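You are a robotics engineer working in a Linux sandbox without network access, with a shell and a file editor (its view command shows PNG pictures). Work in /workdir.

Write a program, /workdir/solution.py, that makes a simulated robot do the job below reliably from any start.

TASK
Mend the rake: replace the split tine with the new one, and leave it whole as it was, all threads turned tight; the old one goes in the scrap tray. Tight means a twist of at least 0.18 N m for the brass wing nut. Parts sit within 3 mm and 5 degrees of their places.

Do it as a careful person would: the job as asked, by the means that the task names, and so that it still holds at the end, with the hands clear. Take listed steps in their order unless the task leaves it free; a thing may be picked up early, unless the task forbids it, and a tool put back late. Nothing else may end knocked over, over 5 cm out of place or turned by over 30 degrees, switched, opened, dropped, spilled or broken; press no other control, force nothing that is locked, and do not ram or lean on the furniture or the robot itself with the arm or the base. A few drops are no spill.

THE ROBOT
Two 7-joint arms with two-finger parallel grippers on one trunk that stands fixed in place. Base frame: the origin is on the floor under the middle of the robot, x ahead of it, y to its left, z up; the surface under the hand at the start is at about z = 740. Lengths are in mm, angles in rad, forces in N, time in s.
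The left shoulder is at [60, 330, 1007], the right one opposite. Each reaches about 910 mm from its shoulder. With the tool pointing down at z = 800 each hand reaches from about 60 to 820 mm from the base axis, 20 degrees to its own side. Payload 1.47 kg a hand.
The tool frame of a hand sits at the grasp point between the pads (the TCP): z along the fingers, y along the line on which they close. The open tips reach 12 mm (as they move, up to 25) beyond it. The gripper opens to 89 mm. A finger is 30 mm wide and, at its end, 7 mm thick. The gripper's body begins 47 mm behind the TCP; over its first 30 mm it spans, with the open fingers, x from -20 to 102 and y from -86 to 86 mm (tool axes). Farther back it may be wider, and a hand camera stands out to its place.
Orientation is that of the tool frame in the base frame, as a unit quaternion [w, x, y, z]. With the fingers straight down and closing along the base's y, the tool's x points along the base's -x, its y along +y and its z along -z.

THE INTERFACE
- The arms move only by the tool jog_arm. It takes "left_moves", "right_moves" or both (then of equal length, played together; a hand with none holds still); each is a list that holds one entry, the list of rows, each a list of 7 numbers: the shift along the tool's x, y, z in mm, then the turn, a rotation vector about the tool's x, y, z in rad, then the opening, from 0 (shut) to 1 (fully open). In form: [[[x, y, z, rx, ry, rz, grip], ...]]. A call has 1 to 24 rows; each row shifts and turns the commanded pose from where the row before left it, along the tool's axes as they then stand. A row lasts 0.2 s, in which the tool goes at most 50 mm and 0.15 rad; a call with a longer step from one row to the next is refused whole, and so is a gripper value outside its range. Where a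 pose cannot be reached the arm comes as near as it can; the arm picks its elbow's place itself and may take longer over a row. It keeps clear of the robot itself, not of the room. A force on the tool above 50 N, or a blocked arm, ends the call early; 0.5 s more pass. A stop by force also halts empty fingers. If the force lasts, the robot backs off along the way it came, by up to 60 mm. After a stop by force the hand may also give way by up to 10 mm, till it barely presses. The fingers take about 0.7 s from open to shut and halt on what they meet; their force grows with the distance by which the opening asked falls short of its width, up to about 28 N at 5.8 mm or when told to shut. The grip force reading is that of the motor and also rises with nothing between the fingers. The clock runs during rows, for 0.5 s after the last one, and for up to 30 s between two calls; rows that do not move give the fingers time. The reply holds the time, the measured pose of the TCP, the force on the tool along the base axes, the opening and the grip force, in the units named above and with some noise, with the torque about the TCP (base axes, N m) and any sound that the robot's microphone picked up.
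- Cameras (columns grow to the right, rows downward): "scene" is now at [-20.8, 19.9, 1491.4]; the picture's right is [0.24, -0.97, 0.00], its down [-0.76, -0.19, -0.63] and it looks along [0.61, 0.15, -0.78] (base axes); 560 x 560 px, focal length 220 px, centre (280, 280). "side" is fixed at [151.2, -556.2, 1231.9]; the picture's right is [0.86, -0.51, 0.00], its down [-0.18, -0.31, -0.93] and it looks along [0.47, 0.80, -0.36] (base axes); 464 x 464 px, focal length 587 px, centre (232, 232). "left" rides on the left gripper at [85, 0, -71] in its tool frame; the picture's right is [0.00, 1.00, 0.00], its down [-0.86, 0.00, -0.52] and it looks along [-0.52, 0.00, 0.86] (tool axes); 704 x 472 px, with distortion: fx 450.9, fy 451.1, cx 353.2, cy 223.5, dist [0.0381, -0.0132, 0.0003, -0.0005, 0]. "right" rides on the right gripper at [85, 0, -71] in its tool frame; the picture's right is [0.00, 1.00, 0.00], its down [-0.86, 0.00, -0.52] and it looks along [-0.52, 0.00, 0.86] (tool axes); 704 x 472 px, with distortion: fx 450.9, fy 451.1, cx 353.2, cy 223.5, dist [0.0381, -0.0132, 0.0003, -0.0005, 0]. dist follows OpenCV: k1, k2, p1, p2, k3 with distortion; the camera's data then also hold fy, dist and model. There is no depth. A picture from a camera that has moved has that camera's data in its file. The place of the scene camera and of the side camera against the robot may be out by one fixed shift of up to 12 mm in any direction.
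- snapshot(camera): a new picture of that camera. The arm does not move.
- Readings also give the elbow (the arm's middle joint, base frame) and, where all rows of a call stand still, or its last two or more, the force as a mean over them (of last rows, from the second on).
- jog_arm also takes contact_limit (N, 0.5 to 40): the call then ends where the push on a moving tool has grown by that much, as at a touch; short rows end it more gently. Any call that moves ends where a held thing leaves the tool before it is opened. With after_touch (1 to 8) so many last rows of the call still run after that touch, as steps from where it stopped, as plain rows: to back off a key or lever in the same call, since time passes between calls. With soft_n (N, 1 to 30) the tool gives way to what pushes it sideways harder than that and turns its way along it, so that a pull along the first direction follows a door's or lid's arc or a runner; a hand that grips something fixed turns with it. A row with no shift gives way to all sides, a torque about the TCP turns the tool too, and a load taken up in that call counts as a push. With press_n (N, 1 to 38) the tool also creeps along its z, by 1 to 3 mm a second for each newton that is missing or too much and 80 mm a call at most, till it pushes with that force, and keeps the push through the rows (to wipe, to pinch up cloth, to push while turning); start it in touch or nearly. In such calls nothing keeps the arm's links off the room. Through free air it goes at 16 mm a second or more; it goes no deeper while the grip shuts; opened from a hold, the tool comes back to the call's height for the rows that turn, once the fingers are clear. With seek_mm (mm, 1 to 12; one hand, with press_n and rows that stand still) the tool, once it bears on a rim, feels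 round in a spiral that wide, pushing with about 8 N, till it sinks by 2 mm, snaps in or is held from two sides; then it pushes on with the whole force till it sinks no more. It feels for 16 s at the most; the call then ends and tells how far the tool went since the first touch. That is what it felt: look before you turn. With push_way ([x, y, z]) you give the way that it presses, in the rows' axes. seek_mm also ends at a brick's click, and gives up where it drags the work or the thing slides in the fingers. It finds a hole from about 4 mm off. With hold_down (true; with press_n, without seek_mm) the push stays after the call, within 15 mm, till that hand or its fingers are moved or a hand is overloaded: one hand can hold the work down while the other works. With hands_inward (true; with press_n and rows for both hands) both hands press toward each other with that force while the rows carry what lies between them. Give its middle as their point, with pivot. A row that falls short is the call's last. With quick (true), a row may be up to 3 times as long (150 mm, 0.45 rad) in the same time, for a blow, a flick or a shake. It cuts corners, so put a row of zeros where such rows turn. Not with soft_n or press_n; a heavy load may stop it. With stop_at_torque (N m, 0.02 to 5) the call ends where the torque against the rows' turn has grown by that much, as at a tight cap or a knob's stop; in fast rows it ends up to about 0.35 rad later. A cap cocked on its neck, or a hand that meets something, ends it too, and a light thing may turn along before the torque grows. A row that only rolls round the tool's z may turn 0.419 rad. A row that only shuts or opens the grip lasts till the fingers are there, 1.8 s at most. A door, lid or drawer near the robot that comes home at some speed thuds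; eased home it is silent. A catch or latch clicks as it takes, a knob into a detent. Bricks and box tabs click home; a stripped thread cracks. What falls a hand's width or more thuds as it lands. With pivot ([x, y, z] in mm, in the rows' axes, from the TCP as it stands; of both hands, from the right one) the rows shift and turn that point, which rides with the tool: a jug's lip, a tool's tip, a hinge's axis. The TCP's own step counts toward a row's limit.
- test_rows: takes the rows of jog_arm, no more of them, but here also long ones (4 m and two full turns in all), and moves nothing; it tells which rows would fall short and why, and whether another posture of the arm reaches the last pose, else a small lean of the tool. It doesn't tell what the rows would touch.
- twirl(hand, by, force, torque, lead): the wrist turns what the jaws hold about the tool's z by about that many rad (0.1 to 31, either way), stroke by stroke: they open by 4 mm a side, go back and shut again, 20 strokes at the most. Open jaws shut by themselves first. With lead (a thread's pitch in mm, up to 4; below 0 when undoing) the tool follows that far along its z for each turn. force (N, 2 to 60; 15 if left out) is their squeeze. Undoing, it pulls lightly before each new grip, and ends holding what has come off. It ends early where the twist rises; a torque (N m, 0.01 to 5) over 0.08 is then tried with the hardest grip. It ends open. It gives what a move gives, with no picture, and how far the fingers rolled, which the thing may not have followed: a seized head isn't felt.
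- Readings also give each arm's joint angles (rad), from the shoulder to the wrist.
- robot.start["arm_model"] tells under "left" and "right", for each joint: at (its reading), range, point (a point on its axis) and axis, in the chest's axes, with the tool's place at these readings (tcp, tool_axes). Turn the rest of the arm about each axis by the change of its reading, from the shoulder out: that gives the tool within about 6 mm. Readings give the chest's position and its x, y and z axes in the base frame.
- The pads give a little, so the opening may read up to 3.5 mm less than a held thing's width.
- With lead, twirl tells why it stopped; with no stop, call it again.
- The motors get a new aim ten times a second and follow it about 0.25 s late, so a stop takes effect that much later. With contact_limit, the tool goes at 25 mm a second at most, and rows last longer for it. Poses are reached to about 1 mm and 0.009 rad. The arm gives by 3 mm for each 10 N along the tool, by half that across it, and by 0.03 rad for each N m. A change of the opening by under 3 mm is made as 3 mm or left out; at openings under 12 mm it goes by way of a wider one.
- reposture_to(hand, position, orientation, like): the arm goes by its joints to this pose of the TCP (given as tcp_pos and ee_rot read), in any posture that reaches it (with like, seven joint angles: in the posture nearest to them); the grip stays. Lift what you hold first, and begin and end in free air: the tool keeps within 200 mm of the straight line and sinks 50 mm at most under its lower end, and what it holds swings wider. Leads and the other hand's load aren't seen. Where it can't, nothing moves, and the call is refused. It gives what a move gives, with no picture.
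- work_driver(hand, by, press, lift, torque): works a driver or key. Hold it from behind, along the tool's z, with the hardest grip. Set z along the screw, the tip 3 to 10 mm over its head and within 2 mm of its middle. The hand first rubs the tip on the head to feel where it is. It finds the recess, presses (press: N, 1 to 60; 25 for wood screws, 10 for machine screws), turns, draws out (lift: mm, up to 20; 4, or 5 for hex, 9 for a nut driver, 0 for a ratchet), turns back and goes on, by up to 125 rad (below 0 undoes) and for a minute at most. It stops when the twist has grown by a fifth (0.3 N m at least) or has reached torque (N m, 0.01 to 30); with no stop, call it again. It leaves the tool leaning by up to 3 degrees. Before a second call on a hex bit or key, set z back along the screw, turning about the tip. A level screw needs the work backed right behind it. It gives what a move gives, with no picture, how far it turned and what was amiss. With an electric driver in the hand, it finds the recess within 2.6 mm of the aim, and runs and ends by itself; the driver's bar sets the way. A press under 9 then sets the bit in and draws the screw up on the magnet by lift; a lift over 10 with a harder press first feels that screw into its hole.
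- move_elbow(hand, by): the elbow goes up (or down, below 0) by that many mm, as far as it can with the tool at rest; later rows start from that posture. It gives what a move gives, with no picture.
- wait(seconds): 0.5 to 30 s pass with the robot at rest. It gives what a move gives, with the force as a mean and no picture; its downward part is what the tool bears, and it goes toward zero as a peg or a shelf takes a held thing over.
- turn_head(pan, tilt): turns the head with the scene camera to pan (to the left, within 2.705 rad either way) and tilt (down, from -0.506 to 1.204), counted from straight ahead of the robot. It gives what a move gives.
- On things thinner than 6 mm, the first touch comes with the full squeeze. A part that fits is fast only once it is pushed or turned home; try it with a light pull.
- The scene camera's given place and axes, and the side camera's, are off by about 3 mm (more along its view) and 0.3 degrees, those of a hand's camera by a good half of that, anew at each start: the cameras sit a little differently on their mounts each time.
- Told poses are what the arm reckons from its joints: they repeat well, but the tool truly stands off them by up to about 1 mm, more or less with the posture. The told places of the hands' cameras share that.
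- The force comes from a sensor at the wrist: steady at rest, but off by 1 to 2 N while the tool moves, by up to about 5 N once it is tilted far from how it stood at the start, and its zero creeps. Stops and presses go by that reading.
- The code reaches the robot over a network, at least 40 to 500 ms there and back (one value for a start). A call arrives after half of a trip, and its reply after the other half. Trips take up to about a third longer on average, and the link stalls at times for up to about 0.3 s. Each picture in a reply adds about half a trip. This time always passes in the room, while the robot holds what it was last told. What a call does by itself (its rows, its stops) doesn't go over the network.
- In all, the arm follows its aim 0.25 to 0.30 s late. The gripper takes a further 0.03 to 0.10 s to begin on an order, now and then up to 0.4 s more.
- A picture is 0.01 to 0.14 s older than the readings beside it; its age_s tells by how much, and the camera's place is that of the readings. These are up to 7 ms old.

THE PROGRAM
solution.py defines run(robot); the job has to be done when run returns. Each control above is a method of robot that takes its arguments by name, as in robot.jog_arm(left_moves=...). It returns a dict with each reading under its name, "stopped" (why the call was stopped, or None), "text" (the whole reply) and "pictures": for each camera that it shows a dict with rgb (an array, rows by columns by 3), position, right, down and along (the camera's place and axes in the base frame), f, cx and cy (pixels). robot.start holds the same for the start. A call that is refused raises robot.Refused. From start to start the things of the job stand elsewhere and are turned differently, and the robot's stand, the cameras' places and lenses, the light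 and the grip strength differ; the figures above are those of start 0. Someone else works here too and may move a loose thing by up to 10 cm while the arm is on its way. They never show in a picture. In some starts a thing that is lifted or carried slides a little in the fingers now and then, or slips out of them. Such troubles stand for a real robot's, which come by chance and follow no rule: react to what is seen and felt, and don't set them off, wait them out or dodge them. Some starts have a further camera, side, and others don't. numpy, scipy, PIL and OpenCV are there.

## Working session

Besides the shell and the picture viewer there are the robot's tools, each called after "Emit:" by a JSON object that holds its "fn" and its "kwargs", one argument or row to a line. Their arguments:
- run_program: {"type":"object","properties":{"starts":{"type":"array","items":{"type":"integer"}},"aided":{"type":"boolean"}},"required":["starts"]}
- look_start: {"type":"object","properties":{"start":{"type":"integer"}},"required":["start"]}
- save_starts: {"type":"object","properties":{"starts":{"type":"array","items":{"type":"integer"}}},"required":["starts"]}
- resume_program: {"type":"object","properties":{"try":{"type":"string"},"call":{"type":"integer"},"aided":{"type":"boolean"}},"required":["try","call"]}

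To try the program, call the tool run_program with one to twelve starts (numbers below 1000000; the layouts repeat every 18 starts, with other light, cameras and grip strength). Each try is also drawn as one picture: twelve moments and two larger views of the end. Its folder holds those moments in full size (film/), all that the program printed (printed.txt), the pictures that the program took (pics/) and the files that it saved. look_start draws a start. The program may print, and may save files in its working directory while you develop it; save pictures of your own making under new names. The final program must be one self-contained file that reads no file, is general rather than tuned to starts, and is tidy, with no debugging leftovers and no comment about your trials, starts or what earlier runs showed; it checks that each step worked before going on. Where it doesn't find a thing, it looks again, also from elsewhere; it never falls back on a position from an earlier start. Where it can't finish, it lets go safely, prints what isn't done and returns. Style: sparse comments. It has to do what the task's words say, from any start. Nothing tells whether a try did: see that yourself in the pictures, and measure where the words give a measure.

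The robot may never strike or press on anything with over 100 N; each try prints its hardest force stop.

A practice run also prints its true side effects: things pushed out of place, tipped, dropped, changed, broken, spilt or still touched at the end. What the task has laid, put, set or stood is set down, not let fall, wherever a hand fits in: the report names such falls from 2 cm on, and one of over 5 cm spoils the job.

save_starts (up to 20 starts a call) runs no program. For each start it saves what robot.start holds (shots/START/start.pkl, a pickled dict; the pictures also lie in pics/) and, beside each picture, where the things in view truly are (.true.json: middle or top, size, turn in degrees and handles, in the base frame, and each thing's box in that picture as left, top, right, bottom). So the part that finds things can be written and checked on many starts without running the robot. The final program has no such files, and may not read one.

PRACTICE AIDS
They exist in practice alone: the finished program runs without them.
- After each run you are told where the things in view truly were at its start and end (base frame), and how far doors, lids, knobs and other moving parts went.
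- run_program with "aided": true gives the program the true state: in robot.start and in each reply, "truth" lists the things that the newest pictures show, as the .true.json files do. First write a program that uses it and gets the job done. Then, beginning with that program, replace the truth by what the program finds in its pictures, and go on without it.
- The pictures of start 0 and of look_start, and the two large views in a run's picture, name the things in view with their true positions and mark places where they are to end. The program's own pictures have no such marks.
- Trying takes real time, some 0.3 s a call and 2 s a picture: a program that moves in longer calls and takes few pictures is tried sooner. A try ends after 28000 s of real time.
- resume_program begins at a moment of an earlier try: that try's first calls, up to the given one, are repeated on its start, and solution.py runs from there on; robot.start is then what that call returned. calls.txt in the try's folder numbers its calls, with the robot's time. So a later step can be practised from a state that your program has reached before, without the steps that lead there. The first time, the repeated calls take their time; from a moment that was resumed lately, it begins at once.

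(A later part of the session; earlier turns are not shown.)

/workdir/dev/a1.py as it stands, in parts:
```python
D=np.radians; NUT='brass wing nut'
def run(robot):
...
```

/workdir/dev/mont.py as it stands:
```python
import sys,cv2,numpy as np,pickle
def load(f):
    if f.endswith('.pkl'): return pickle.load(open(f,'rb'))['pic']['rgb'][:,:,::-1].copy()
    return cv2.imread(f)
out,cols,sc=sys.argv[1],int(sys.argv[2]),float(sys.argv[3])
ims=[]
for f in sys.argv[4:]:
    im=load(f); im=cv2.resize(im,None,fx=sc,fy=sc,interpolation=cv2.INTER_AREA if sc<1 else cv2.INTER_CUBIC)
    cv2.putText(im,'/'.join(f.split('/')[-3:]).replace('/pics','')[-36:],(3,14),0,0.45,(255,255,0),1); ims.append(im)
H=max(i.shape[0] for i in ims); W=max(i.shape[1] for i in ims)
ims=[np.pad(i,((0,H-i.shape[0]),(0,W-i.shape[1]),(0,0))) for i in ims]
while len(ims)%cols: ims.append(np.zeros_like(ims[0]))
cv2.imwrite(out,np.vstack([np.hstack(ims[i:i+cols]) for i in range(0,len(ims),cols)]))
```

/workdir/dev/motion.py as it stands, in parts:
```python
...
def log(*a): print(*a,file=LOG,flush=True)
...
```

```bash
cd /workdir/runs; cat 006_start2/log.txt | grep -v 'T tine' | grep -v ' snap ' | sed 's/brass wing //; s/  */ /g; s/ j7=.*//' | cut -c1-190 | awk 'NR<=140'
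```

```text
1 go2 t=5.5 l p=[670.2 41.4 930.8] e=[ 0.2 -0.6 0.8] yaw=270.2 l=[-0.08 -0.24] F=[0.2, -0.1, 0.4] T=[0.01, 0.02, 0.0] w=46.5 gf=0.0
1 go2 t=5.5 r p=[ 670.2 -182. 929.9] e=[ 0.2 0. -0.1] yaw=270.2 l=[-0.08 0.08] F=[0.2, 0.0, 0.0] T=[0.0, 0.03, -0.01] w=45.9 gf=0.0
4 go2 t=8.5 l p=[670. 42.1 930.3] e=[0. 0.1 0.3] yaw=90.0 l=[-0.08 -0.08] F=[0.1, -0.1, 0.0] T=[0.02, 0.01, 0.0] w=46.5 gf=0.1
4 go2 t=8.5 r p=[ 670.6 -181.9 929.6] e=[ 0.6 0.1 -0.4] yaw=90.0 l=[0.24 0.08] F=[0.2, 0.0, 0.1] T=[0.01, 0.04, -0.01] w=45.9 gf=0.0
7 go2 t=9.9 l p=[670. 41.6 901.4] e=[ 0. -0.4 0.4] yaw=90.0 l=[-0.08 -0.08] F=[0.0, -0.1, 0.2] T=[0.01, 0.0, -0.01] w=46.5 gf=0.1
7 go2 t=9.9 r p=[ 670.2 -182.5 900.6] e=[ 0.2 -0.5 -0.4] yaw=90.1 l=[0.08 0.08] F=[0.1, -0.1, 0.1] T=[0.03, 0.01, 0.0] w=45.9 gf=0.0
10 undo t=16.8 l p=[669.6 42. 902.2] e=[-0.4 0. 0.2] yaw=112.6 l=[0.16 0.03] F=[-0.3, -0.2, 0.2] T=[-0.01, 0.0, 0.02] w=15.7 gf=28.0
10 undo t=16.8 r p=[ 670.4 -182.1 901.8] e=[ 0.4 -0.1 -0.2] yaw=112.7 l=[-0.03 -0.25] F=[-0.4, -0.2, -0.2] T=[0.0, 0.02, 0.02] w=16.8 gf=27.5
11 undo t=24.4 l p=[670.6 42.4 903.1] e=[0.6 0.4 0.6] yaw=180.3 l=[ 0.12 -0.34] F=[3.0, -0.2, 0.1] T=[0.0, -0.03, -0.03] w=15.7 gf=27.9
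11 undo t=24.4 r p=[ 670.7 -181.7 902.3] e=[ 0.7 0.3 -0.2] yaw=180.1 l=[ 0. -0.11] F=[0.1, 2.8, 0.2] T=[0.01, -0.01, -0.03] w=16.8 gf=27.6
12 undo t=30.9 l p=[669.6 41.3 903.7] e=[-0.4 -0.7 0.7] yaw=247.6 l=[-0.16 0.03] F=[0.0, -0.2, 0.0] T=[-0.01, 0.0, -0.01] w=15.7 gf=27.2
12 undo t=30.9 r p=[ 670.6 -183. 903.3] e=[ 0.6 -1. 0.3] yaw=247.6 l=[ 0.06 -0.1 ] F=[0.3, -0.2, 0.3] T=[0.0, 0.01, 0.02] w=16.8 gf=27.8
13 undo t=38.7 l p=[670.2 41.9 903.6] e=[ 0.2 -0.1 0.1] yaw=269.8 l=[-0.32 0. ] F=[0.1, 0.0, 0.1] T=[0.0, 0.01, 0.0] w=45.9 gf=0.1
13 undo t=38.7 r p=[ 670.3 -182. 903.8] e=[0.3 0. 0.3] yaw=270.0 l=[ 0.16 -0. ] F=[0.1, 0.2, -0.1] T=[-0.02, 0.02, -0.02] w=45.6 gf=0.1
14 undo t=45.3 l p=[669.7 41.5 903.9] e=[-0.3 -0.5 -0.1] yaw=202.1 l=[ 0.02 -0.11] F=[-0.1, -0.2, 0.3] T=[0.03, -0.01, 0.0] w=45.9 gf=0.1
14 undo t=45.3 r p=[ 670.5 -182. 903.7] e=[ 0.5 0. -0.3] yaw=202.1 l=[ 0.02 -0.11] F=[-0.2, 0.1, -0.1] T=[-0.02, -0.04, 0.0] w=45.6 gf=0.0
15 undo t=51.6 l p=[669.7 41.5 904.7] e=[-0.3 -0.5 0.2] yaw=134.8 l=[ 0. -0.] F=[0.5, 0.1, 0.0] T=[-0.01, 0.06, 0.0] w=45.9 gf=0.1
15 undo t=51.6 r p=[ 670.2 -181.7 904.9] e=[0.2 0.3 0.4] yaw=134.8 l=[ 0.11 -0.04] F=[-0.2, 0.1, -0.3] T=[-0.02, 0.0, -0.01] w=45.6 gf=0.0
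16 undo t=57.9 l p=[669.4 41.9 905.3] e=[-0.6 -0.1 0.3] yaw=89.8 l=[ 0. -0.] F=[0.2, 0.0, 0.1] T=[0.0, 0.03, 0.0] w=45.9 gf=0.1
16 undo t=57.9 r p=[ 670.5 -181.8 905.1] e=[0.5 0.2 0.1] yaw=89.8 l=[0.08 0.24] F=[0.0, 0.1, -0.1] T=[-0.02, 0.0, -0.01] w=45.6 gf=0.0
17 undo t=64.7 l p=[669.4 42. 905.9] e=[-0.6 0. -0.1] yaw=112.8 l=[ 0.1 -0.06] F=[-0.3, 0.1, 0.5] T=[0.03, -0.01, -0.03] w=15.7 gf=28.1
17 undo t=64.7 r p=[ 670.1 -181.8 905.7] e=[ 0.1 0.2 -0.3] yaw=112.6 l=[-0.06 -0.1 ] F=[0.0, 0.0, 0.5] T=[-0.04, 0.04, -0.01] w=16.8 gf=27.8
18 undo t=71.5 l p=[670.6 42.6 907.5] e=[0.6 0.6 1. ] yaw=180.1 l=[ 0. -0.11] F=[2.0, 1.8, 2.1] T=[0.03, 0.04, -0.03] w=15.7 gf=28.0
18 undo t=71.5 r p=[ 670.7 -181.4 906.4] e=[ 0.7 0.6 -0.1] yaw=179.9 l=[-0.11 0. ] F=[0.9, 0.4, 0.1] T=[-0.02, 0.0, 0.0] w=16.8 gf=27.7
19 undo t=78.1 l p=[669.8 42.5 907.7] e=[-0.2 0.5 0.7] yaw=247.6 l=[-0.06 0.1 ] F=[-0.2, 0.9, 0.2] T=[0.0, -0.01, 0.01] w=15.7 gf=27.6
19 undo t=78.1 r p=[ 670.3 -182. 907. ] e=[0.3 0. 0. ] yaw=247.6 l=[-0.25 -0.03] F=[0.3, -1.6, 0.0] T=[-0.04, 0.08, -0.04] w=16.8 gf=27.9
20 undo t=84.4 l p=[669.7 42.1 907.7] e=[-0.3 0.1 0.2] yaw=270.2 l=[-0.08 0.24] F=[-0.3, 0.4, 0.0] T=[0.02, -0.04, 0.0] w=15.7 gf=27.3
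20 undo t=84.4 r p=[ 670.3 -181.7 907.4] e=[ 0.3 0.3 -0.1] yaw=269.8 l=[-0.16 -0.16] F=[0.3, 0.1, 0.1] T=[-0.06, 0.06, -0.01] w=16.8 gf=27.5
 T keeper strip [670.0, -71.0, 868.0] -90.0 0 [862.0, 874.0]
 T nut [669.0, 41.0, 891.0] 69.0 0 [880.0, 901.0]
 T nut [670.0, -182.0, 890.0] 87.0 0 [880.0, 901.0]
21 go2 t=85.6 l p=[669.6 42.2 910.7] e=[-0.4 0.2 0.2] yaw=270.1 l=[-0.16 0.16] F=[-0.1, -0.1, -0.2] T=[0.01, -0.02, 0.0] w=15.7 gf=28.5
21 go2 t=85.6 r p=[ 670.5 -181.7 910.3] e=[ 0.5 0.3 -0.2] yaw=269.8 l=[-0.24 -0.24] F=[0.2, 0.3, 0.0] T=[-0.05, 0.03, -0.02] w=16.8 gf=28.2
 T keeper strip [670.0, -71.0, 868.0] -90.0 0 [862.0, 874.0]
 T nut [669.0, 41.0, 893.0] 69.0 0 [883.0, 904.0]
 T nut [670.0, -182.0, 894.0] 86.0 0 [883.0, 904.0]
22 go2 t=87.2 l p=[669.9 42.2 922.4] e=[-0.1 0.2 0.4] yaw=270.1 l=[-0.16 0.16] F=[-0.1, 0.0, -0.1] T=[0.0, -0.03, 0.0] w=15.7 gf=27.8
22 go2 t=87.2 r p=[ 669.9 -181.8 921.8] e=[-0.1 0.2 -0.2] yaw=269.8 l=[-0.24 -0.24] F=[0.1, 0.2, -0.1] T=[-0.02, 0.0, -0.01] w=16.8 gf=28.0
 T keeper strip [670.0, -71.0, 868.0] -90.0 0 [862.0, 874.0]
 T nut [670.0, 41.0, 905.0] 69.0 0 [895.0, 916.0]
 T nut [670.0, -182.0, 905.0] 86.0 0 [894.0, 916.0]
25 go2 t=90.0 l p=[519.7 104.7 774.8] e=[-0.3 -0.3 -0.2] yaw=270.0 l=[ 0. -0.] F=[-0.1, -0.1, -0.1] T=[0.02, -0.02, 0.0] w=15.7 gf=28.1
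25 go2 t=90.0 r p=[ 519.9 -244.9 774. ] e=[-0.1 0.1 -1. ] yaw=269.8 l=[-0.24 -0.24] F=[0.1, 0.4, 0.0] T=[-0.06, 0.01, -0.01] w=16.8 gf=27.8
 T nut [519.0, 104.0, 758.0] 69.0 0 [747.0, 768.0]
 T nut [520.0, -245.0, 757.0] 86.0 0 [747.0, 768.0]
28 touch t=92.1 l p=[520.2 104.2 767.6] e=[0. 0. 0.] yaw=270.0 l=[ 0. -0.16] F=[-0.4, 0.1, 0.7] T=[0.01, -0.01, 0.0] w=15.7 gf=28.0
 >> stopped in row 6 (left hand): the force on the tool changed by as much as was asked; the commanded pose now lies on the row's line, as far along as the tool got
 T nut [520.0, 103.0, 751.0] 69.0 0 [740.0, 761.0]
 T nut [520.0, -245.0, 758.0] 86.0 0 [747.0, 768.0]
29 touch t=93.8 r p=[ 520.1 -244.6 767.3] e=[0. 0. 0.] yaw=269.8 l=[-0.24 -0.24] F=[0.4, 0.4, 0.5] T=[-0.05, 0.04, -0.01] w=16.8 gf=27.9
 >> stopped in row 6 (right hand): the force on the tool changed by as much as was asked; the commanded pose now lies on the row's line, as far along as the tool got
 T nut [520.0, 103.0, 751.0] 69.0 0 [740.0, 761.0]
 T nut [520.0, -245.0, 751.0] 86.0 0 [740.0, 761.0]
30 t=95.0 l p=[520.3 104.2 767.7] e=[0.1 0. 0.1] yaw=270.0 l=[ 0. -0.16] F=[-0.2, -0.2, 0.3] T=[0.03, -0.04, 0.0] w=45.9 gf=0.0
30 t=95.0 r p=[ 520.1 -244.7 767.3] e=[ 0. -0.1 0. ] yaw=269.8 l=[-0.24 -0.24] F=[0.2, 0.3, 0.4] T=[-0.04, 0.04, -0.01] w=45.6 gf=0.0
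31 go2 t=96.2 l p=[519.8 105.2 800.1] e=[-0.2 0.2 0.1] yaw=270.2 l=[ 0. -0.16] F=[-0.2, -0.2, 0.1] T=[0.03, -0.03, 0.0] w=45.9 gf=0.1
31 go2 t=96.2 r p=[ 519.5 -245.2 799.7] e=[-0.5 -0.2 -0.3] yaw=269.8 l=[-0.24 -0.24] F=[0.2, 0.3, 0.2] T=[-0.05, 0.03, 0.0] w=45.6 gf=0.1
 T nut [520.0, 103.0, 750.0] 69.0 0 [740.0, 761.0]
 T nut [520.0, -245.0, 750.0] 86.0 0 [740.0, 761.0]
34 go2 t=98.8 l p=[669.9 42.1 925. ] e=[-0.1 0.1 0. ] yaw=270.0 l=[ 0. -0.16] F=[-0.1, -0.1, 0.3] T=[0.01, -0.02, 0.01] w=45.9 gf=0.1
34 go2 t=98.8 r p=[ 669.8 -181.8 925.1] e=[-0.2 0.2 0.1] yaw=269.8 l=[-0.24 -0.24] F=[0.3, 0.2, 0.4] T=[-0.04, 0.04, -0.01] w=45.6 gf=0.1
37 go2 t=102.2 l p=[400.3 300.7 999.5] e=[ 0.3 0.7 -0.5] yaw=270.2 l=[ 0. -0.16] F=[-0.1, 0.0, 0.2] T=[0.0, -0.03, 0.0] w=45.9 gf=0.1
37 go2 t=102.2 r p=[ 669.6 -125.5 915.2] e=[-0.4 -0.5 0.2] yaw=90.2 l=[-0.24 -0.08] F=[0.1, 0.2, 0.1] T=[-0.03, 0.02, -0.02] w=45.6 gf=0.0
39 go t=103.5 r p=[ 669.8 -125.6 887.9] e=[-0.2 -0.6 -0.1] yaw=90.2 l=[-0.24 -0.08] F=[0.3, 0.2, 0.1] T=[-0.03, 0.04, -0.01] w=45.6 gf=0.0
41 grip t=104.6 r p=[ 669.8 -125.7 887.9] e=[-0.2 -0.7 -0.1] yaw=90.2 l=[-0.24 -0.08] F=[0.1, 0.3, 0.0] T=[-0.03, 0.03, 0.01] w=22.1 gf=27.8
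 T keeper strip [670.0, -70.0, 868.0] -90.0 0 [862.0, 874.0]
43 go t=107.3 r p=[ 669.9 -125.2 917.1] e=[-0.1 -0.2 -0.9] yaw=90.2 l=[-0.24 -0.08] F=[0.3, 0.4, -0.5] T=[-0.08, 0.04, -0.01] w=22.1 gf=27.6
 T keeper strip [670.0, -70.0, 897.0] -90.0 0 [891.0, 904.0]
45 go t=110.0 r p=[ 529. -124.9 774.7] e=[-1. 0.1 -0.3] yaw=90.2 l=[-0.24 -0.08] F=[0.2, 0.3, -0.3] T=[-0.08, 0.04, -0.01] w=22.1 gf=28.2
47 touch t=112.1 r p=[ 529.8 -125. 765.9] e=[0. 0. 0.] yaw=90.2 l=[-0.24 -0.08] F=[0.3, 0.2, 0.1] T=[0.0, 0.04, -0.03] w=22.1 gf=27.8
 >> stopped in row 7 (right hand): the force on the tool changed by as much as was asked; the commanded pose now lies on the row's line, as far along as the tool got
48 grip t=113.1 r p=[ 529.8 -125. 765.9] e=[0. 0. 0.] yaw=90.2 l=[-0.24 -0.08] F=[0.2, 0.3, 0.2] T=[-0.05, 0.04, -0.02] w=45.9 gf=0.1
49 go t=114.3 r p=[ 529.9 -125. 799.5] e=[-0.1 0. -0.5] yaw=90.2 l=[-0.24 -0.08] F=[0.2, 0.3, 0.0] T=[-0.05, 0.04, -0.01] w=45.9 gf=0.1
 T keeper strip [530.0, -70.0, 746.0] -90.0 0 [740.0, 752.0]
51 go t=116.0 r p=[ 529.7 -125. 929.7] e=[-0.3 0. -0.3] yaw=90.2 l=[-0.24 -0.08] F=[0.1, 0.3, -0.1] T=[-0.05, 0.02, -0.02] w=45.9 gf=0.0
52 go t=118.3 r p=[ 398.4 -299.8 999.7] e=[-1.6 0.2 -0.3] yaw=90.2 l=[-0.24 -0.08] F=[0.4, 0.3, 0.2] T=[-0.05, 0.07, -0.01] w=45.9 gf=0.1
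53 go t=123.3 l p=[670. -92.4 922.8] e=[ 0. 0.09 -0.35] yaw=90.0 l=[-30. -0.] F=[-0.7, -0.1, 0.0] T=[0.02, -0.09, 0.05] w=33.9 gf=0.0
55 go t=125.0 l p=[669.9 -91.8 877.1] e=[-0.1 0.69 -1.05] yaw=90.2 l=[-30. -0.04] F=[-0.5, 0.1, 0.2] T=[0.01, -0.07, 0.04] w=33.9 gf=0.1
57 grip t=126.1 l p=[669.9 -91.9 877.3] e=[-0.1 0.59 -0.85] yaw=90.2 l=[-30. -0.04] F=[-0.3, 0.1, 0.3] T=[0.0, -0.05, 0.03] w=16.0 gf=28.0
59 go t=128.0 l p=[670.7 -91.9 887.3] e=[ 0.7 0.59 -0.85] yaw=90.2 l=[-30. -0.04] F=[-0.8, 0.1, 0.1] T=[-0.01, -0.08, 0.05] w=16.0 gf=28.0
 T split tine [670.0, -98.0, 822.0] -90.0 0 [772.0, 872.0]
60 go t=130.0 l p=[670.1 -91.6 937.9] e=[ 0.1 0.89 -0.25] yaw=90.2 l=[-30. -0.04] F=[-0.5, 0.2, 0.1] T=[-0.01, -0.07, 0.04] w=16.0 gf=27.6
 T split tine [670.0, -98.0, 873.0] -90.0 0 [823.0, 923.0]
61 go t=131.6 l p=[670.6 -91.2 997.2] e=[ 0.6 1.29 -0.95] yaw=90.2 l=[-30. -0.04] F=[-0.5, 0.1, 0.0] T=[0.0, -0.07, 0.04] w=16.0 gf=27.8
 T split tine [670.0, -98.0, 932.0] -90.0 0 [882.0, 982.0]
axis [-0.22 -0.73 -0.64] e [-0.29 -0.96 0. ]
63 go t=136.5 l p=[620.2 215.9 998.9] e=[ 0.2 0.1 -1.1] yaw=252.8 l=[-0.09 -0.07] F=[-0.3, -0.1, 0.0] T=[0.03, -0.07, 0.0] w=16.0 gf=28.2
65 go t=138.3 l p=[743.2 217.1 922.2] e=[0. 0. 0.] yaw=252.9 l=[-14.77 4.52] F=[-0.6, 0.8, -0.2] T=[-0.09, -0.1, 0.03] w=16.0 gf=28.4
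 >> left hand out of reach, approached as far as the arm can: row 4 (row 4: the arm is stretched; short by 7.0 mm and 0.017 rad)
67 go t=139.8 l p=[750.4 217.4 900.2] e=[0. 0. 0.] yaw=253.3 l=[-14.77 4.06] F=[0.6, 0.2, -0.1] T=[-0.02, 0.02, -0.01] w=16.0 gf=27.7
 >> left hand out of reach, approached as far as the arm can: row 1 (row 1: the arm is stretched; short by 12.0 mm and 0.0 rad)
 T split tine [739.0, 178.0, 850.0] 73.0 45 [809.0, 891.0]
 T scrap tray [771.0, 180.0, 752.0] -107.0 0 [740.0, 765.0]
68 go t=141.6 l p=[755.1 220.3 881.5] e=[0. 0. 0.] yaw=253.3 l=[-14.77 4.06] F=[-0.6, 0.0, 0.4] T=[0.01, -0.09, 0.03] w=16.0 gf=28.4
 >> left hand out of reach, approached as far as the arm can: row 6 (row 6: the arm is stretched; short by 5.0 mm and 0.0 rad)
 T split tine [743.0, 180.0, 831.0] 73.0 45 [790.0, 872.0]
 T scrap tray [771.0, 180.0, 752.0] -107.0 0 [740.0, 765.0]
69 go t=143.5 l p=[759.6 222.3 862.6] e=[0. 0. 0.] yaw=253.2 l=[-14.8 3.75] F=[-0.4, 0.4, 0.6] T=[-0.03, -0.07, 0.01] w=16.0 gf=27.5
 >> left hand out of reach, approached as far as the arm can: row 6 (row 6: the arm is stretched; short by 5.0 mm and 0.0 rad)
 T split tine [748.0, 183.0, 812.0] 73.0 45 [771.0, 853.0]
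 T scrap tray [771.0, 180.0, 752.0] -107.0 0 [740.0, 765.0]
70 go t=145.3 l p=[763.5 225.8 844.4] e=[0. 0. 0.] yaw=253.3 l=[-14.93 3.5 ] F=[-0.6, 0.1, 0.3] T=[0.0, -0.09, 0.02] w=16.0 gf=28.0
 >> left hand out of reach, approached as far as the arm can: row 6 (row 6: the arm is stretched; short by 4.0 mm and 0.0 rad)
 T split tine [752.0, 186.0, 794.0] 73.0 45 [752.0, 835.0]
 T scrap tray [771.0, 180.0, 752.0] -107.0 0 [740.0, 765.0]
72 grip t=146.4 l p=[763.5 225.8 844.4] e=[0. 0. 0.] yaw=253.3 l=[-14.93 3.5 ] F=[-0.5, 0.1, 0.4] T=[0.0, -0.08, 0.02] w=29.7 gf=0.0
73 go t=147.4 l p=[761.6 226.1 866.3] e=[0. 0. 0.] yaw=253.3 l=[-14.82 3.15] F=[0.5, 0.6, 0.1] T=[-0.07, 0.06, -0.01] w=29.7 gf=0.1
 >> left hand out of reach, approached as far as the arm can: row 1 (row 1: the arm is stretched; short by 12.0 mm and 0.0 rad)
 T split tine [753.0, 199.0, 750.0] -8.0 87 [738.0, 763.0]
 T scrap tray [771.0, 180.0, 752.0] -107.0 0 [740.0, 765.0]
75 go2 t=149.0 l p=[759.5 225.6 886.4] e=[0. 0. 0.] yaw=253.3 l=[-14.93 2.92] F=[-0.5, 0.1, 0.3] T=[0.0, -0.07, 0.02] w=29.7 gf=0.0
75 go2 t=149.0 r p=[ 399. -299.8 999.5] e=[0. 0. 0.] yaw=112.4 l=[-0.13 -0.19] F=[0.2, 0.2, 0.3] T=[-0.03, 0.03, -0.01] w=40.0 gf=0.0
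 >> left hand out of reach, approached as far as the arm can: row 1 (row 1: the arm is stretched; short by 21.0 mm and 0.0 rad)
77 go t=154.3 r p=[ 669.9 -323.1 863.4] e=[-0.1 0.36 -0.22] yaw=112.4 l=[-0.13 -0.19] F=[0.2, 0.2, 0.1] T=[-0.03, 0.03, -0.02] w=40.0 gf=0.1
79 grip t=155.6 r p=[ 669.8 -323.1 863.5] e=[-0.2 0.36 -0.12] yaw=112.4 l=[-0.13 -0.19] F=[0.2, 0.2, 0.3] T=[-0.04, 0.04, -0.02] w=16.0 gf=27.7
81 go t=157.7 r p=[ 669.3 -323.2 873.4] e=[-0.7 0.26 -0.22] yaw=112.4 l=[-0.13 -0.19] F=[0.2, 0.2, 0.1] T=[-0.03, 0.03, -0.02] w=16.0 gf=27.9
82 go t=160.1 r p=[ 669.5 -323.2 1014.1] e=[-0.5 0.26 0.48] yaw=112.4 l=[-0.13 -0.19] F=[0.3, 0.3, 0.0] T=[-0.04, 0.05, -0.01] w=16.0 gf=27.6
84 go t=162.4 r p=[ 669.9 -101.2 972.4] e=[-0.1 0.26 -0.22] yaw=112.4 l=[-0.13 -0.19] F=[0.4, 0.1, 0.2] T=[-0.02, 0.06, -0.01] w=16.0 gf=27.6
86 insert t=167.4 r p=[ 669.4 -100.6 877.6] e=[0. 0. 0.] yaw=112.4 l=[-0.03 -0.25] F=[1.4, 3.0, 1.1] T=[0.02, 0.02, -0.01] w=16.0 gf=28.0
 >> stopped in row 20 (right hand): the force on the tool changed by as much as was asked; the commanded pose now lies on the row's line, as far along as the tool got
88 grip t=168.5 r p=[ 670.1 -101.9 877.8] e=[ 0.7 -1.3 0.2] yaw=112.4 l=[-0.03 -0.25] F=[0.3, 0.3, -0.1] T=[-0.05, 0.04, -0.02] w=33.6 gf=0.0
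89 go t=169.9 r p=[ 670. -102.1 923.4] e=[ 0. -0.64 0.78] yaw=112.4 l=[-0.03 -0.25] F=[0.4, 0.4, 0.2] T=[-0.08, 0.07, -0.01] w=33.6 gf=0.1
91 go2 t=172.8 l p=[669.8 41.9 925. ] e=[-0.2 -0.1 0. ] yaw=270.0 l=[ 0. -0.16] F=[0.0, -0.1, 0.4] T=[0.02, 0.0, 0.0] w=29.7 gf=0.1
91 go2 t=172.8 r p=[ 670.6 -181.8 926.3] e=[0.6 0.2 1.3] yaw=270.0 l=[-0.16 0.32] F=[0.5, 0.6, 0.2] T=[-0.09, 0.08, -0.01] w=45.6 gf=0.0
94 go2 t=177.1 l p=[399.8 299.7 999.4] e=[-0.2 -0.3 -0.6] yaw=270.0 l=[ 0. -0.16] F=[-0.2, 0.2, 0.2] T=[-0.02, -0.04, 0.0] w=29.7 gf=0.0
94 go2 t=177.1 r p=[ 530. -126.1 800.8] e=[ 0. -1.1 0.8] yaw=90.0 l=[0. 0.32] F=[0.2, 0.4, 0.1] T=[-0.05, 0.03, -0.02] w=45.6 gf=0.0
 T keeper strip [530.0, -70.0, 746.0] -90.0 0 [740.0, 752.0]
96 go t=178.4 r p=[ 530. -126.5 766.8] e=[ 0.2 -1.5 0.9] yaw=90.0 l=[0. 0.32] F=[0.4, 0.3, 0.2] T=[-0.06, 0.06, -0.01] w=45.6 gf=0.0
97 grip t=179.6 r p=[ 529.9 -126.5 766.8] e=[ 0.1 -1.5 0.9] yaw=90.0 l=[0. 0.16] F=[0.3, 0.2, 0.2] T=[-0.01, 0.06, 0.01] w=22.1 gf=27.7
99 go t=182.5 r p=[ 670.8 -126.3 904.3] e=[ 0.8 -1.3 0.3] yaw=90.0 l=[-0.08 0.24] F=[0.3, 0.3, -0.4] T=[-0.06, 0.05, -0.02] w=22.1 gf=27.4
 T keeper strip [671.0, -69.0, 884.0] -90.0 0 [878.0, 890.0]
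 T olive rake [784.0, -70.0, 853.0] -90.0 0 [822.0, 885.0]
101 keeperdown t=185.1 r p=[ 670.6 -126. 888.7] e=[0. 0. 0.] yaw=90.0 l=[-0.08 0.24] F=[0.5, 0.3, 0.5] T=[-0.09, 0.03, -0.01] w=22.1 gf=28.4
 >> stopped in row 10 (right hand): the force on the tool changed by as much as was asked; the commanded pose now lies on the row's line, as far along as the tool got
 T keeper strip [671.0, -69.0, 868.0] -90.0 0 [862.0, 874.0]
 T olive rake [784.0, -70.0, 853.0] -90.0 0 [822.0, 885.0]
103 grip t=186.2 r p=[ 670.6 -126. 888.7] e=[0. 0. 0.] yaw=90.0 l=[-0.08 0.24] F=[0.3, 0.4, 0.1] T=[-0.06, 0.04, -0.01] w=45.9 gf=0.0
104 go t=187.4 r p=[ 669.4 -125.3 925.2] e=[-0.6 -0.3 0.2] yaw=90.0 l=[-0.08 0.24] F=[0.4, 0.1, 0.1] T=[-0.02, 0.06, -0.02] w=45.9 gf=0.0
 T keeper strip [670.0, -69.0, 868.0] -90.0 0 [862.0, 874.0]
105 go2 t=191.6 l p=[520.1 104.4 799.8] e=[ 0.1 -0.6 -0.2] yaw=270.0 l=[ 0. -0.16] F=[-0.4, 0.3, 0.3] T=[-0.03, -0.07, 0.0] w=29.7 gf=0.1
```

```bash
cd /workdir/runs; cat > /workdir/dev/lg <<'E'
#!/bin/bash
# lg dir from to [grep -v pattern]
awk -v a=$2 -v b=$3 '/^[0-9]+ /{n=$1} n>=a&&n<=b' /workdir/runs/$1/log.txt | grep -v ' snap ' | grep -vE "${4:-XXXX}" | sed 's/brass wing //; s/  */ /g; s/ j7=.*//; s/\[ /[/g; s/ \]/]/g; s/, / /g; s/; the commanded pose now.*//; s/the force on the tool changed by as much as was asked/touch/' | cut -c1-${W:-200}
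E
chmod +x /workdir/dev/lg; /workdir/dev/lg 006_start2 108 180 'T tine' | sed 's/ l=\[[^]]*\]//; s/ e=\[[^]]*\]//' | awk '!/T nut/{print} /T nut/{printf "   %s\n",$0}' | grep -v -E '^(11[8-9]|12[0-9]) screw[1-8]' | awk '/T nut/{k++; if(k>12&&k<44)next} {print}' | cut -c1-150
```

```text
108 go2 t=193.0 l p=[520.6 103.7 767.5] yaw=270.0 F=[-0.5 0.1 0.5] T=[0.0 -0.08 0.0] w=29.7 gf=0.1
108 go2 t=193.0 r p=[520.3 -244.3 766.2] yaw=270.2 F=[0.3 0.4 0.0] T=[-0.07 0.04 -0.02] w=45.9 gf=0.0
109 t=194.2 l p=[520.6 103.7 767.5] yaw=270.0 F=[-0.4 0.0 0.4] T=[0.02 -0.06 0.0] w=15.7 gf=27.7
109 t=194.2 r p=[520.3 -244.3 766.2] yaw=270.2 F=[0.4 0.3 0.0] T=[-0.06 0.05 -0.02] w=16.8 gf=28.1
110 go2 t=197.0 l p=[670.4 41.7 917.1] yaw=270.0 F=[-0.3 0.3 0.1] T=[-0.03 -0.04 0.0] w=15.7 gf=27.2
110 go2 t=197.0 r p=[669.5 -182.5 916.6] yaw=270.2 F=[0.1 0.4 0.0] T=[-0.06 0.01 0.0] w=16.8 gf=28.6
 T keeper strip [670.0 -69.0 868.0] -90.0 0 [862.0 874.0]
    T nut [670.0 41.0 900.0] 69.0 0 [890.0 911.0]
    T nut [670.0 -183.0 901.0] 86.0 0 [891.0 912.0]
113 nutdown t=199.4 l p=[670.3 42.1 907.4] yaw=270.0 F=[-0.1 0.0 0.7] T=[0.02 -0.05 -0.01] w=15.7 gf=28.1
 >> stopped in row 8 (left hand): touch
    T nut [670.0 41.0 890.0] 69.0 0 [880.0 901.0]
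    T nut [670.0 -183.0 901.0] 86.0 0 [891.0 912.0]
115 nutdown t=201.8 r p=[669.9 -182.1 905.6] yaw=270.2 F=[0.6 0.6 0.6] T=[-0.01 0.07 -0.01] w=16.8 gf=28.2
 >> stopped in row 8 (right hand): touch
    T nut [670.0 41.0 890.0] 69.0 0 [880.0 901.0]
    T nut [670.0 -183.0 890.0] 86.0 0 [880.0 901.0]
117 screw0 t=205.1 l p=[670.7 42.4 906.9] yaw=89.8 F=[-0.9 0.5 0.4] T=[-0.01 -0.04 -0.02] w=15.7 gf=27.6
117 screw0 t=205.1 r p=[669.4 -182.3 905.1] yaw=90.0 F=[0.4 0.5 0.2] T=[-0.05 0.05 -0.05] w=16.8 gf=28.0
    T nut [670.0 43.0 890.0] -111.0 0 [879.0 900.0]
    T nut [670.0 -181.0 890.0] -94.0 0 [879.0 900.0]
    T nut [670.0 41.0 889.0] 69.0 0 [879.0 900.0]
    T nut [670.0 -183.0 889.0] 86.0 0 [879.0 900.0]
    T nut [670.0 42.0 889.0] -111.0 0 [878.0 899.0]
    T nut [669.0 -182.0 889.0] -94.0 0 [878.0 899.0]
126 screw9 t=262.7 l p=[670.3 41.9 902.2] yaw=90.1 F=[0.1 -0.1 0.6] T=[-0.03 -0.02 -0.02] w=15.7 gf=27.6
126 screw9 t=262.7 r p=[669.3 -182.3 900.8] yaw=90.2 F=[0.5 0.3 0.3] T=[-0.07 0.06 -0.03] w=16.8 gf=28.1
127 back t=266.7 l p=[670.3 41.5 901.7] yaw=270.2 F=[-0.2 -0.3 0.7] T=[-0.01 0.0 -0.01] w=15.7 gf=28.2
128 slow t=271.7 l p=[670.3 41.7 901.3] yaw=89.8 F=[0.0 0.3 0.5] T=[-0.05 -0.05 -0.01] w=15.7 gf=27.7
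129 back t=275.7 l p=[670. 41.9 901.7] yaw=270.0 F=[-0.6 0.5 0.6] T=[-0.03 -0.03 -0.01] w=15.7 gf=27.8
130 slow t=280.7 l p=[670. 41.8 901.2] yaw=89.8 F=[-0.4 -0.6 0.6] T=[-0.02 -0.04 -0.01] w=15.7 gf=27.8
131 back t=284.3 l p=[670.2 42.2 901.1] yaw=270.2 F=[0.1 0.2 0.7] T=[-0.04 -0.05 0.0] w=15.7 gf=28.2
132 slow t=286.3 l p=[670.5 41.9 901.] yaw=229.7 F=[-0.3 0.5 1.2] T=[-0.04 -0.05 -0.1] w=15.7 gf=28.2
 >> stopped in row 7 (left hand): the torque grew by the amount asked; the commanded pose is now the measured one
133 tight t=287.5 l p=[670.6 41.9 901.] yaw=228.3 F=[-0.1 0.3 0.9] T=[-0.06 -0.03 0.07] w=15.7 gf=28.2
134 tight t=288.7 l p=[670.6 41.9 901.] yaw=226.9 F=[-0.2 0.1 0.7] T=[-0.02 -0.04 0.06] w=15.7 gf=27.9
135 tight t=289.9 l p=[670.6 41.9 901.] yaw=225.0 F=[-0.2 0.2 0.7] T=[-0.02 -0.03 0.07] w=15.7 gf=28.0
136 tight t=291.1 l p=[670.6 41.9 901.] yaw=223.3 F=[-0.3 0.3 0.6] T=[-0.03 -0.05 0.07] w=15.7 gf=28.1
137 tight t=292.3 l p=[670.7 41.9 901.] yaw=221.7 F=[-0.1 0.4 0.5] T=[-0.04 -0.04 0.07] w=15.7 gf=27.9
138 tight t=293.5 l p=[670.7 41.9 901.] yaw=219.9 F=[-0.1 0.6 0.5] T=[-0.05 -0.04 0.08] w=15.7 gf=27.8
    T nut [669.0 -183.0 885.0] 84.0 0 [875.0 896.0]
139 tight t=294.7 l p=[670.7 41.9 900.7] yaw=218.2 F=[0.0 0.4 0.7] T=[-0.04 -0.03 0.1] w=15.7 gf=28.0
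    T nut [670.0 41.0 884.0] 18.0 0 [874.0 895.0]
    T nut [669.0 -183.0 885.0] 84.0 0 [875.0 896.0]
140 tight t=295.9 l p=[670.8 41.9 900.7] yaw=216.5 F=[-0.1 0.2 0.8] T=[-0.02 -0.04 0.11] w=15.7 gf=28.2
    T nut [670.0 41.0 884.0] 17.0 0 [874.0 895.0]
    T nut [669.0 -183.0 885.0] 84.0 0 [875.0 896.0]
141 tight t=297.1 l p=[670.9 41.9 900.7] yaw=214.8 F=[-0.2 0.0 0.9] T=[-0.01 -0.04 0.11] w=15.7 gf=27.8
    T nut [670.0 41.0 884.0] 15.0 0 [874.0 895.0]
    T nut [669.0 -183.0 885.0] 84.0 0 [875.0 896.0]
142 tight t=298.3 l p=[670.6 41.9 900.7] yaw=213.1 F=[0.0 0.4 0.9] T=[-0.08 -0.03 0.12] w=16.0 gf=27.9
    T nut [670.0 42.0 884.0] 14.0 0 [874.0 895.0]
    T nut [669.0 -183.0 885.0] 84.0 0 [875.0 896.0]
143 tight t=299.5 l p=[670.7 41.9 900.7] yaw=211.6 F=[-0.3 0.5 0.9] T=[-0.08 -0.04 0.13] w=16.0 gf=27.8
    T nut [670.0 42.0 884.0] 13.0 0 [874.0 895.0]
    T nut [669.0 -183.0 885.0] 84.0 0 [875.0 896.0]
144 tight t=300.7 l p=[670.8 41.9 900.7] yaw=209.7 F=[0.1 0.2 0.6] T=[-0.03 -0.07 0.14] w=16.0 gf=28.4
    T nut [670.0 42.0 884.0] 12.0 0 [874.0 895.0]
    T nut [669.0 -183.0 885.0] 84.0 0 [875.0 896.0]
145 tight t=301.9 l p=[670.9 41.8 900.7] yaw=208.1 F=[-0.3 0.4 0.7] T=[-0.07 -0.06 0.13] w=16.0 gf=27.6
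    T nut [670.0 42.0 884.0] 11.0 0 [874.0 895.0]
    T nut [669.0 -183.0 885.0] 84.0 0 [875.0 896.0]
146 tight t=303.1 l p=[671. 41.9 900.7] yaw=206.2 F=[0.0 0.5 0.7] T=[-0.06 -0.06 0.12] w=16.0 gf=27.8
    T nut [670.0 42.0 884.0] 10.0 0 [874.0 895.0]
    T nut [669.0 -183.0 885.0] 84.0 0 [875.0 896.0]
147 tight t=304.3 l p=[670.5 41.8 900.7] yaw=204.6 F=[0.1 0.3 0.8] T=[-0.05 -0.02 0.13] w=16.5 gf=27.8
    T nut [670.0 42.0 884.0] 10.0 0 [874.0 895.0]
    T nut [669.0 -182.0 885.0] 84.0 0 [875.0 896.0]
148 tight t=305.6 l p=[670.6 41.8 900.7] yaw=202.7 F=[0.0 0.2 0.8] T=[-0.05 -0.05 0.13] w=16.5 gf=28.4
    T nut [670.0 42.0 884.0] 9.0 0 [874.0 895.0]
    T nut [669.0 -182.0 885.0] 84.0 0 [875.0 896.0]
149 tight t=306.8 l p=[670.6 41.8 900.7] yaw=201.0 F=[-0.2 0.4 0.8] T=[-0.06 -0.03 0.14] w=16.5 gf=28.9
    T nut [670.0 42.0 884.0] 9.0 0 [874.0 895.0]
    T nut [669.0 -182.0 885.0] 84.0 0 [875.0 896.0]
150 tight t=308.0 l p=[670.6 41.7 900.7] yaw=199.3 F=[-0.2 0.5 0.6] T=[-0.07 -0.04 0.14] w=16.5 gf=28.1
    T nut [670.0 42.0 884.0] 8.0 0 [874.0 895.0]
    T nut [669.0 -183.0 885.0] 84.0 0 [875.0 896.0]
151 tight t=309.2 l p=[670.6 41.7 900.7] yaw=197.5 F=[-0.2 0.6 0.8] T=[-0.06 -0.03 0.09] w=16.5 gf=27.7
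    T nut [670.0 42.0 884.0] 8.0 0 [874.0 895.0]
    T nut [669.0 -183.0 885.0] 84.0 0 [875.0 896.0]
152 tight t=310.4 l p=[670.6 41.7 900.7] yaw=196.0 F=[-0.2 0.5 0.7] T=[-0.07 -0.03 0.16] w=16.5 gf=27.8
    T nut [670.0 42.0 884.0] 7.0 0 [874.0 895.0]
    T nut [669.0 -183.0 885.0] 84.0 0 [875.0 896.0]
153 grip t=311.8 l p=[670.6 41.7 900.7] yaw=195.5 F=[-0.2 0.4 0.7] T=[-0.04 -0.03 0.0] w=45.6 gf=0.0
154 go t=312.9 l p=[669.7 42.2 930.5] yaw=195.5 F=[-0.4 0.4 0.7] T=[-0.03 -0.07 0.0] w=45.6 gf=0.0
156 back t=317.0 r p=[669.2 -182.7 900.9] yaw=270.3 F=[1.4 -1.6 -0.1] T=[-0.06 -0.05 -0.02] w=16.8 gf=28.1
157 slow t=324.2 r p=[669.5 -182.3 900.2] yaw=109.0 F=[0.1 0.4 0.3] T=[-0.06 0.03 -0.03] w=16.8 gf=28.4
 >> stopped in row 21 (right hand): the torque grew by the amount asked; the commanded pose is now the measured one
    T nut [670.0 42.0 884.0] 7.0 0 [874.0 895.0]
    T nut [669.0 -182.0 885.0] -78.0 0 [874.0 895.0]
158 tight t=325.4 r p=[669.5 -182.3 900.2] yaw=107.3 F=[0.2 0.4 0.2] T=[-0.05 0.03 0.04] w=16.8 gf=27.9
    T nut [670.0 42.0 884.0] 7.0 0 [874.0 895.0]
    T nut [669.0 -182.0 885.0] -79.0 0 [874.0 895.0]
159 tight t=326.6 r p=[669.5 -182.3 900.2] yaw=105.7 F=[0.2 0.3 0.1] T=[-0.04 0.04 0.04] w=16.8 gf=28.4
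    T nut [670.0 42.0 884.0] 7.0 0 [874.0 895.0]
    T nut [669.0 -182.0 885.0] -81.0 0 [874.0 895.0]
160 tight t=327.8 r p=[669.5 -182.3 900.2] yaw=103.6 F=[0.2 0.2 -0.1] T=[-0.03 0.01 0.06] w=16.8 gf=28.1
    T nut [670.0 42.0 884.0] 7.0 0 [874.0 895.0]
    T nut [669.0 -182.0 885.0] -83.0 0 [874.0 895.0]
161 tight t=329.0 r p=[669.5 -182.3 900.2] yaw=102.3 F=[0.2 0.2 0.1] T=[-0.04 0.02 0.05] w=16.8 gf=28.2
    T nut [670.0 42.0 884.0] 7.0 0 [874.0 895.0]
    T nut [669.0 -182.0 885.0] -84.0 0 [874.0 895.0]
162 tight t=330.2 r p=[669.5 -182.3 900.2] yaw=100.6 F=[0.2 0.0 0.0] T=[-0.03 0.02 0.05] w=16.8 gf=28.0
    T nut [670.0 42.0 884.0] 7.0 0 [874.0 895.0]
    T nut [669.0 -182.0 885.0] -86.0 0 [874.0 895.0]
163 tight t=331.4 r p=[669.5 -182.3 900.2] yaw=98.9 F=[0.1 0.3 -0.1] T=[-0.08 0.01 0.05] w=16.8 gf=28.4
    T nut [670.0 42.0 884.0] 7.0 0 [874.0 895.0]
    T nut [669.0 -182.0 885.0] -88.0 0 [874.0 895.0]
164 tight t=332.6 r p=[669.5 -182.3 900.2] yaw=97.0 F=[0.2 0.4 0.1] T=[-0.08 0.03 0.06] w=16.8 gf=28.3
    T nut [670.0 42.0 884.0] 7.0 0 [874.0 895.0]
    T nut [669.0 -182.0 885.0] -89.0 0 [874.0 895.0]
165 tight t=333.8 r p=[669.5 -182.3 900.2] yaw=95.2 F=[0.1 0.3 -0.1] T=[-0.07 0.01 0.06] w=16.8 gf=27.9
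    T nut [670.0 42.0 884.0] 7.0 0 [874.0 895.0]
    T nut [669.0 -182.0 885.0] -91.0 0 [874.0 895.0]
166 tight t=335.0 r p=[669.5 -182.3 900.2] yaw=93.6 F=[0.2 0.3 0.0] T=[-0.04 0.0 0.05] w=16.8 gf=28.0
    T nut [670.0 42.0 884.0] 7.0 0 [874.0 895.0]
    T nut [669.0 -182.0 885.0] -93.0 0 [874.0 895.0]
167 tight t=336.1 r p=[669.5 -182.3 900.2] yaw=91.8 F=[0.3 0.4 0.0] T=[-0.07 0.04 0.06] w=16.8 gf=28.2
    T nut [670.0 42.0 884.0] 7.0 0 [874.0 895.0]
    T nut [669.0 -182.0 885.0] -95.0 0 [874.0 895.0]
168 tight t=337.4 r p=[669.5 -182.3 900.2] yaw=90.2 F=[0.0 0.3 0.0] T=[-0.07 0.01 0.06] w=16.8 gf=28.4
    T nut [670.0 42.0 884.0] 7.0 0 [874.0 895.0]
    T nut [669.0 -182.0 885.0] -96.0 0 [874.0 895.0]
169 tight t=338.6 r p=[669.5 -182.3 900.2] yaw=88.5 F=[0.3 0.1 0.0] T=[-0.03 0.0 0.04] w=16.8 gf=27.7
    T nut [670.0 42.0 884.0] 7.0 0 [874.0 895.0]
    T nut [669.0 -182.0 885.0] -98.0 0 [874.0 895.0]
170 tight t=339.8 r p=[669.5 -182.3 900.2] yaw=86.7 F=[0.8 0.1 0.0] T=[-0.03 0.04 0.05] w=16.8 gf=28.1
    T nut [670.0 42.0 884.0] 7.0 0 [874.0 895.0]
    T nut [669.0 -182.0 885.0] -100.0 0 [874.0 895.0]
171 tight t=340.9 r p=[669.5 -182.3 900.2] yaw=85.1 F=[0.2 0.2 -0.1] T=[-0.06 0.03 0.06] w=16.8 gf=27.9
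    T nut [670.0 42.0 884.0] 7.0 0 [874.0 895.0]
    T nut [669.0 -182.0 885.0] -101.0 0 [874.0 895.0]
172 tight t=342.1 r p=[669.5 -182.3 900.2] yaw=83.2 F=[0.1 0.2 0.0] T=[-0.05 0.01 0.07] w=16.8 gf=27.7
    T nut [670.0 42.0 884.0] 7.0 0 [874.0 895.0]
    T nut [669.0 -182.0 885.0] -103.0 0 [874.0 895.0]
173 tight t=343.3 r p=[669.5 -182.3 900.2] yaw=81.6 F=[0.5 0.4 0.0] T=[-0.07 0.06 0.07] w=16.8 gf=27.7
    T nut [670.0 42.0 884.0] 7.0 0 [874.0 895.0]
    T nut [669.0 -182.0 885.0] -105.0 0 [874.0 895.0]
174 tight t=344.5 r p=[669.5 -182.3 900.2] yaw=79.8 F=[0.3 0.4 -0.1] T=[-0.06 0.05 0.06] w=16.8 gf=27.8
    T nut [670.0 42.0 884.0] 7.0 0 [874.0 895.0]
    T nut [669.0 -182.0 885.0] -107.0 0 [874.0 895.0]
175 tight t=345.7 r p=[669.5 -182.3 900.2] yaw=78.2 F=[0.4 0.3 -0.1] T=[-0.05 0.03 0.05] w=16.8 gf=27.8
    T nut [670.0 42.0 884.0] 7.0 0 [874.0 895.0]
    T nut [669.0 -182.0 885.0] -108.0 0 [874.0 895.0]
176 tight t=346.9 r p=[669.5 -182.3 900.1] yaw=76.2 F=[0.1 0.3 0.0] T=[-0.05 0.01 0.06] w=16.8 gf=28.1
    T nut [670.0 42.0 884.0] 7.0 0 [874.0 895.0]
    T nut [669.0 -182.0 885.0] -110.0 0 [874.0 895.0]
177 tight t=348.1 r p=[669.5 -182.3 900.1] yaw=74.6 F=[0.3 0.1 0.0] T=[-0.04 0.03 0.05] w=16.8 gf=28.0
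    T nut [670.0 42.0 884.0] 7.0 0 [874.0 895.0]
    T nut [669.0 -182.0 885.0] -112.0 0 [874.0 895.0]
178 grip t=349.1 r p=[669.5 -182.3 900.1] yaw=74.6 F=[0.2 0.3 0.0] T=[-0.05 0.03 -0.02] w=45.6 gf=0.0
179 go t=350.3 r p=[669.7 -181.9 930.4] yaw=74.6 F=[0.2 0.2 0.0] T=[-0.05 0.02 -0.01] w=45.6 gf=0.0
```

```bash
cd /workdir/runs; for s in 0 5; do echo == $s; /workdir/dev/lg 006_start$s 39 104 'T tine|split|tray|olive' | grep -E -B1 'keeper|>>' | grep -v '^--' | sed 's/ l=\[[^]]*\]//; s/ e=\[[^]]*\]//; s/ T=\[[^]]*\]//' | cut -c1-230; done
```

```text
== 0
41 grip t=119.3 l p=[570.2 135.7 887.8] yaw=270.0 F=[0.2 0.0 0.7] w=22.0 gf=28.0
 T keeper strip [570.0 81.0 868.0] -90.0 0 [862.0 874.0]
43 go t=122.8 l p=[570.3 135.5 917.8] yaw=269.8 F=[0.1 0.0 0.0] w=22.0 gf=27.8
 T keeper strip [570.0 81.0 898.0] -90.0 0 [892.0 904.0]
47 touch t=129.4 l p=[430.6 135.8 765.9] yaw=269.8 F=[0.3 -0.2 0.3] w=22.0 gf=27.7
 >> stopped in row 7 (left hand): touch
49 go t=132.4 l p=[429.2 134.3 800.1] yaw=269.8 F=[0.3 0.2 0.4] w=46.0 gf=0.0
 T keeper strip [431.0 81.0 746.0] -90.0 0 [740.0 752.0]
85 insert t=195.8 r p=[569.3 49.4 877.9] yaw=270.2 F=[0.2 0.2 0.4] w=15.9 gf=28.0
 >> stopped in row 20 (right hand): touch
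93 go2 t=206.5 l p=[430.2 134.2 800.8] yaw=270.3 F=[0.1 0.0 0.6] w=29.6 gf=0.1
 T keeper strip [431.0 81.0 746.0] -90.0 0 [740.0 752.0]
98 go t=213.8 l p=[567.9 134.7 904.3] yaw=268.5 F=[-7.1 2.0 2.3] w=23.2 gf=27.9
 T keeper strip [564.0 80.0 883.0] -94.0 2 [875.0 891.0]
100 keeperdown t=216.8 l p=[567.6 134.1 892.4] yaw=267.4 F=[-2.8 0.9 0.6] w=22.8 gf=27.5
 >> stopped in row 8 (left hand): touch
 T keeper strip [564.0 80.0 874.0] -94.0 4 [859.0 890.0]
103 go t=220.6 l p=[569.9 134.9 925.7] yaw=268.4 F=[0.0 0.0 0.4] w=46.4 gf=0.0
 T keeper strip [563.0 79.0 868.0] -94.0 9 [859.0 877.0]
== 5
41 grip t=104.5 l p=[669.7 85.5 888.1] yaw=270.0 F=[0.0 -0.1 0.0] w=22.0 gf=27.7
 T keeper strip [670.0 31.0 868.0] -90.0 0 [862.0 874.0]
43 go t=107.2 l p=[669.7 85.2 917.1] yaw=270.0 F=[-0.1 0.0 -0.5] w=22.0 gf=28.3
 T keeper strip [670.0 31.0 897.0] -90.0 0 [891.0 903.0]
47 touch t=111.9 l p=[530.3 84.6 766.] yaw=270.0 F=[-0.5 0.2 0.3] w=22.0 gf=27.9
 >> stopped in row 7 (left hand): touch
49 go t=114.1 l p=[529.2 85.8 800.3] yaw=270.0 F=[-0.1 0.0 0.0] w=46.0 gf=0.1
 T keeper strip [530.0 30.0 746.0] -90.0 0 [740.0 752.0]
85 insert t=163.7 r p=[669.9 -0.7 878.] yaw=270.2 F=[0.4 0.4 0.9] w=16.0 gf=27.5
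 >> stopped in row 20 (right hand): touch
93 go2 t=171.7 l p=[530.2 86.2 800.] yaw=270.2 F=[-0.2 0.1 0.0] w=29.6 gf=0.0
 T keeper strip [592.0 -24.0 746.0] -90.0 0 [740.0 752.0]
98 go t=177.0 l p=[670.5 86.4 903.5] yaw=270.2 F=[0.0 0.0 0.0] w=0.0 gf=22.6
 T keeper strip [592.0 -24.0 746.0] -90.0 0 [740.0 752.0]
100 keeperdown t=179.9 l p=[670.7 86.5 885.9] yaw=270.2 F=[-0.3 0.1 0.6] w=0.0 gf=22.2
 >> stopped in row 10 (left hand): touch
 T keeper strip [592.0 -24.0 746.0] -90.0 0 [740.0 752.0]
103 go t=182.4 l p=[670. 84.6 925.2] yaw=270.2 F=[-0.3 0.0 0.0] w=46.0 gf=0.2
 T keeper strip [592.0 -24.0 746.0] -90.0 0 [740.0 752.0]
```

```bash
cd /workdir/runs/006_start12; ls *.pkl | tr '\n' ' '; python3 /workdir/dev/mont.py /tmp/m.png 3 0.7 *nut270_left* *nut90_left* *nutlow_left* *nutup_left* *nutheld_left* $(ls *nutparked_left* | head -1) *_stud_left* *barestud_left* *nutover_left* *keeperabove* *keeperref* *keeperup*
```

```text
002_nut270_left.pkl 003_nut270_right.pkl 005_nut90_left.pkl 006_nut90_right.pkl 008_nutlow_left.pkl 009_nutlow_right.pkl 023_nutup_left.pkl 024_nutup_right.pkl 026_nutheld_left.pkl 027_nutheld_right.pkl 032_nutparked_left.pkl 033_nutparked_right.pkl 035_stud_left.pkl 036_stud_right.pkl 038_keeperabove_right.pkl 040_keeperopen_right.pkl 042_keeperref_right.pkl 044_keeperup_right.pkl 046_keeperheld_right.pkl 050_keeperparked_right.pkl 054_heads_left.pkl 056_headlow_left.pkl 058_oldgrip_left.pkl 062_oldup_left.pkl 065_tray_left.pkl 067_tray2_left.pkl 072_oldlaid_left.pkl 075_trayafter_left.pkl 077_new_right.pkl 079_newlow_right.pkl 081_newgrip_right.pkl 084_newup_right.pkl 086_hole_right.pkl 088_newin_right.pkl 091_headsafter_right.pkl 093_barestud_left.pkl 094_barestud_right.pkl 096_keeperparked_right.pkl 099_keeperheld_right.pkl 101_keeperover_right.pkl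 103_keeperdown_right.pkl 107_nutparked_left.pkl 108_nutparked_right.pkl 112_nutover_left.pkl 113_nutover_right.pkl 115_nutdown_left.pkl 117_nutdown_right.pkl 156_final_left.pkl 181_final_right.pkl 
```

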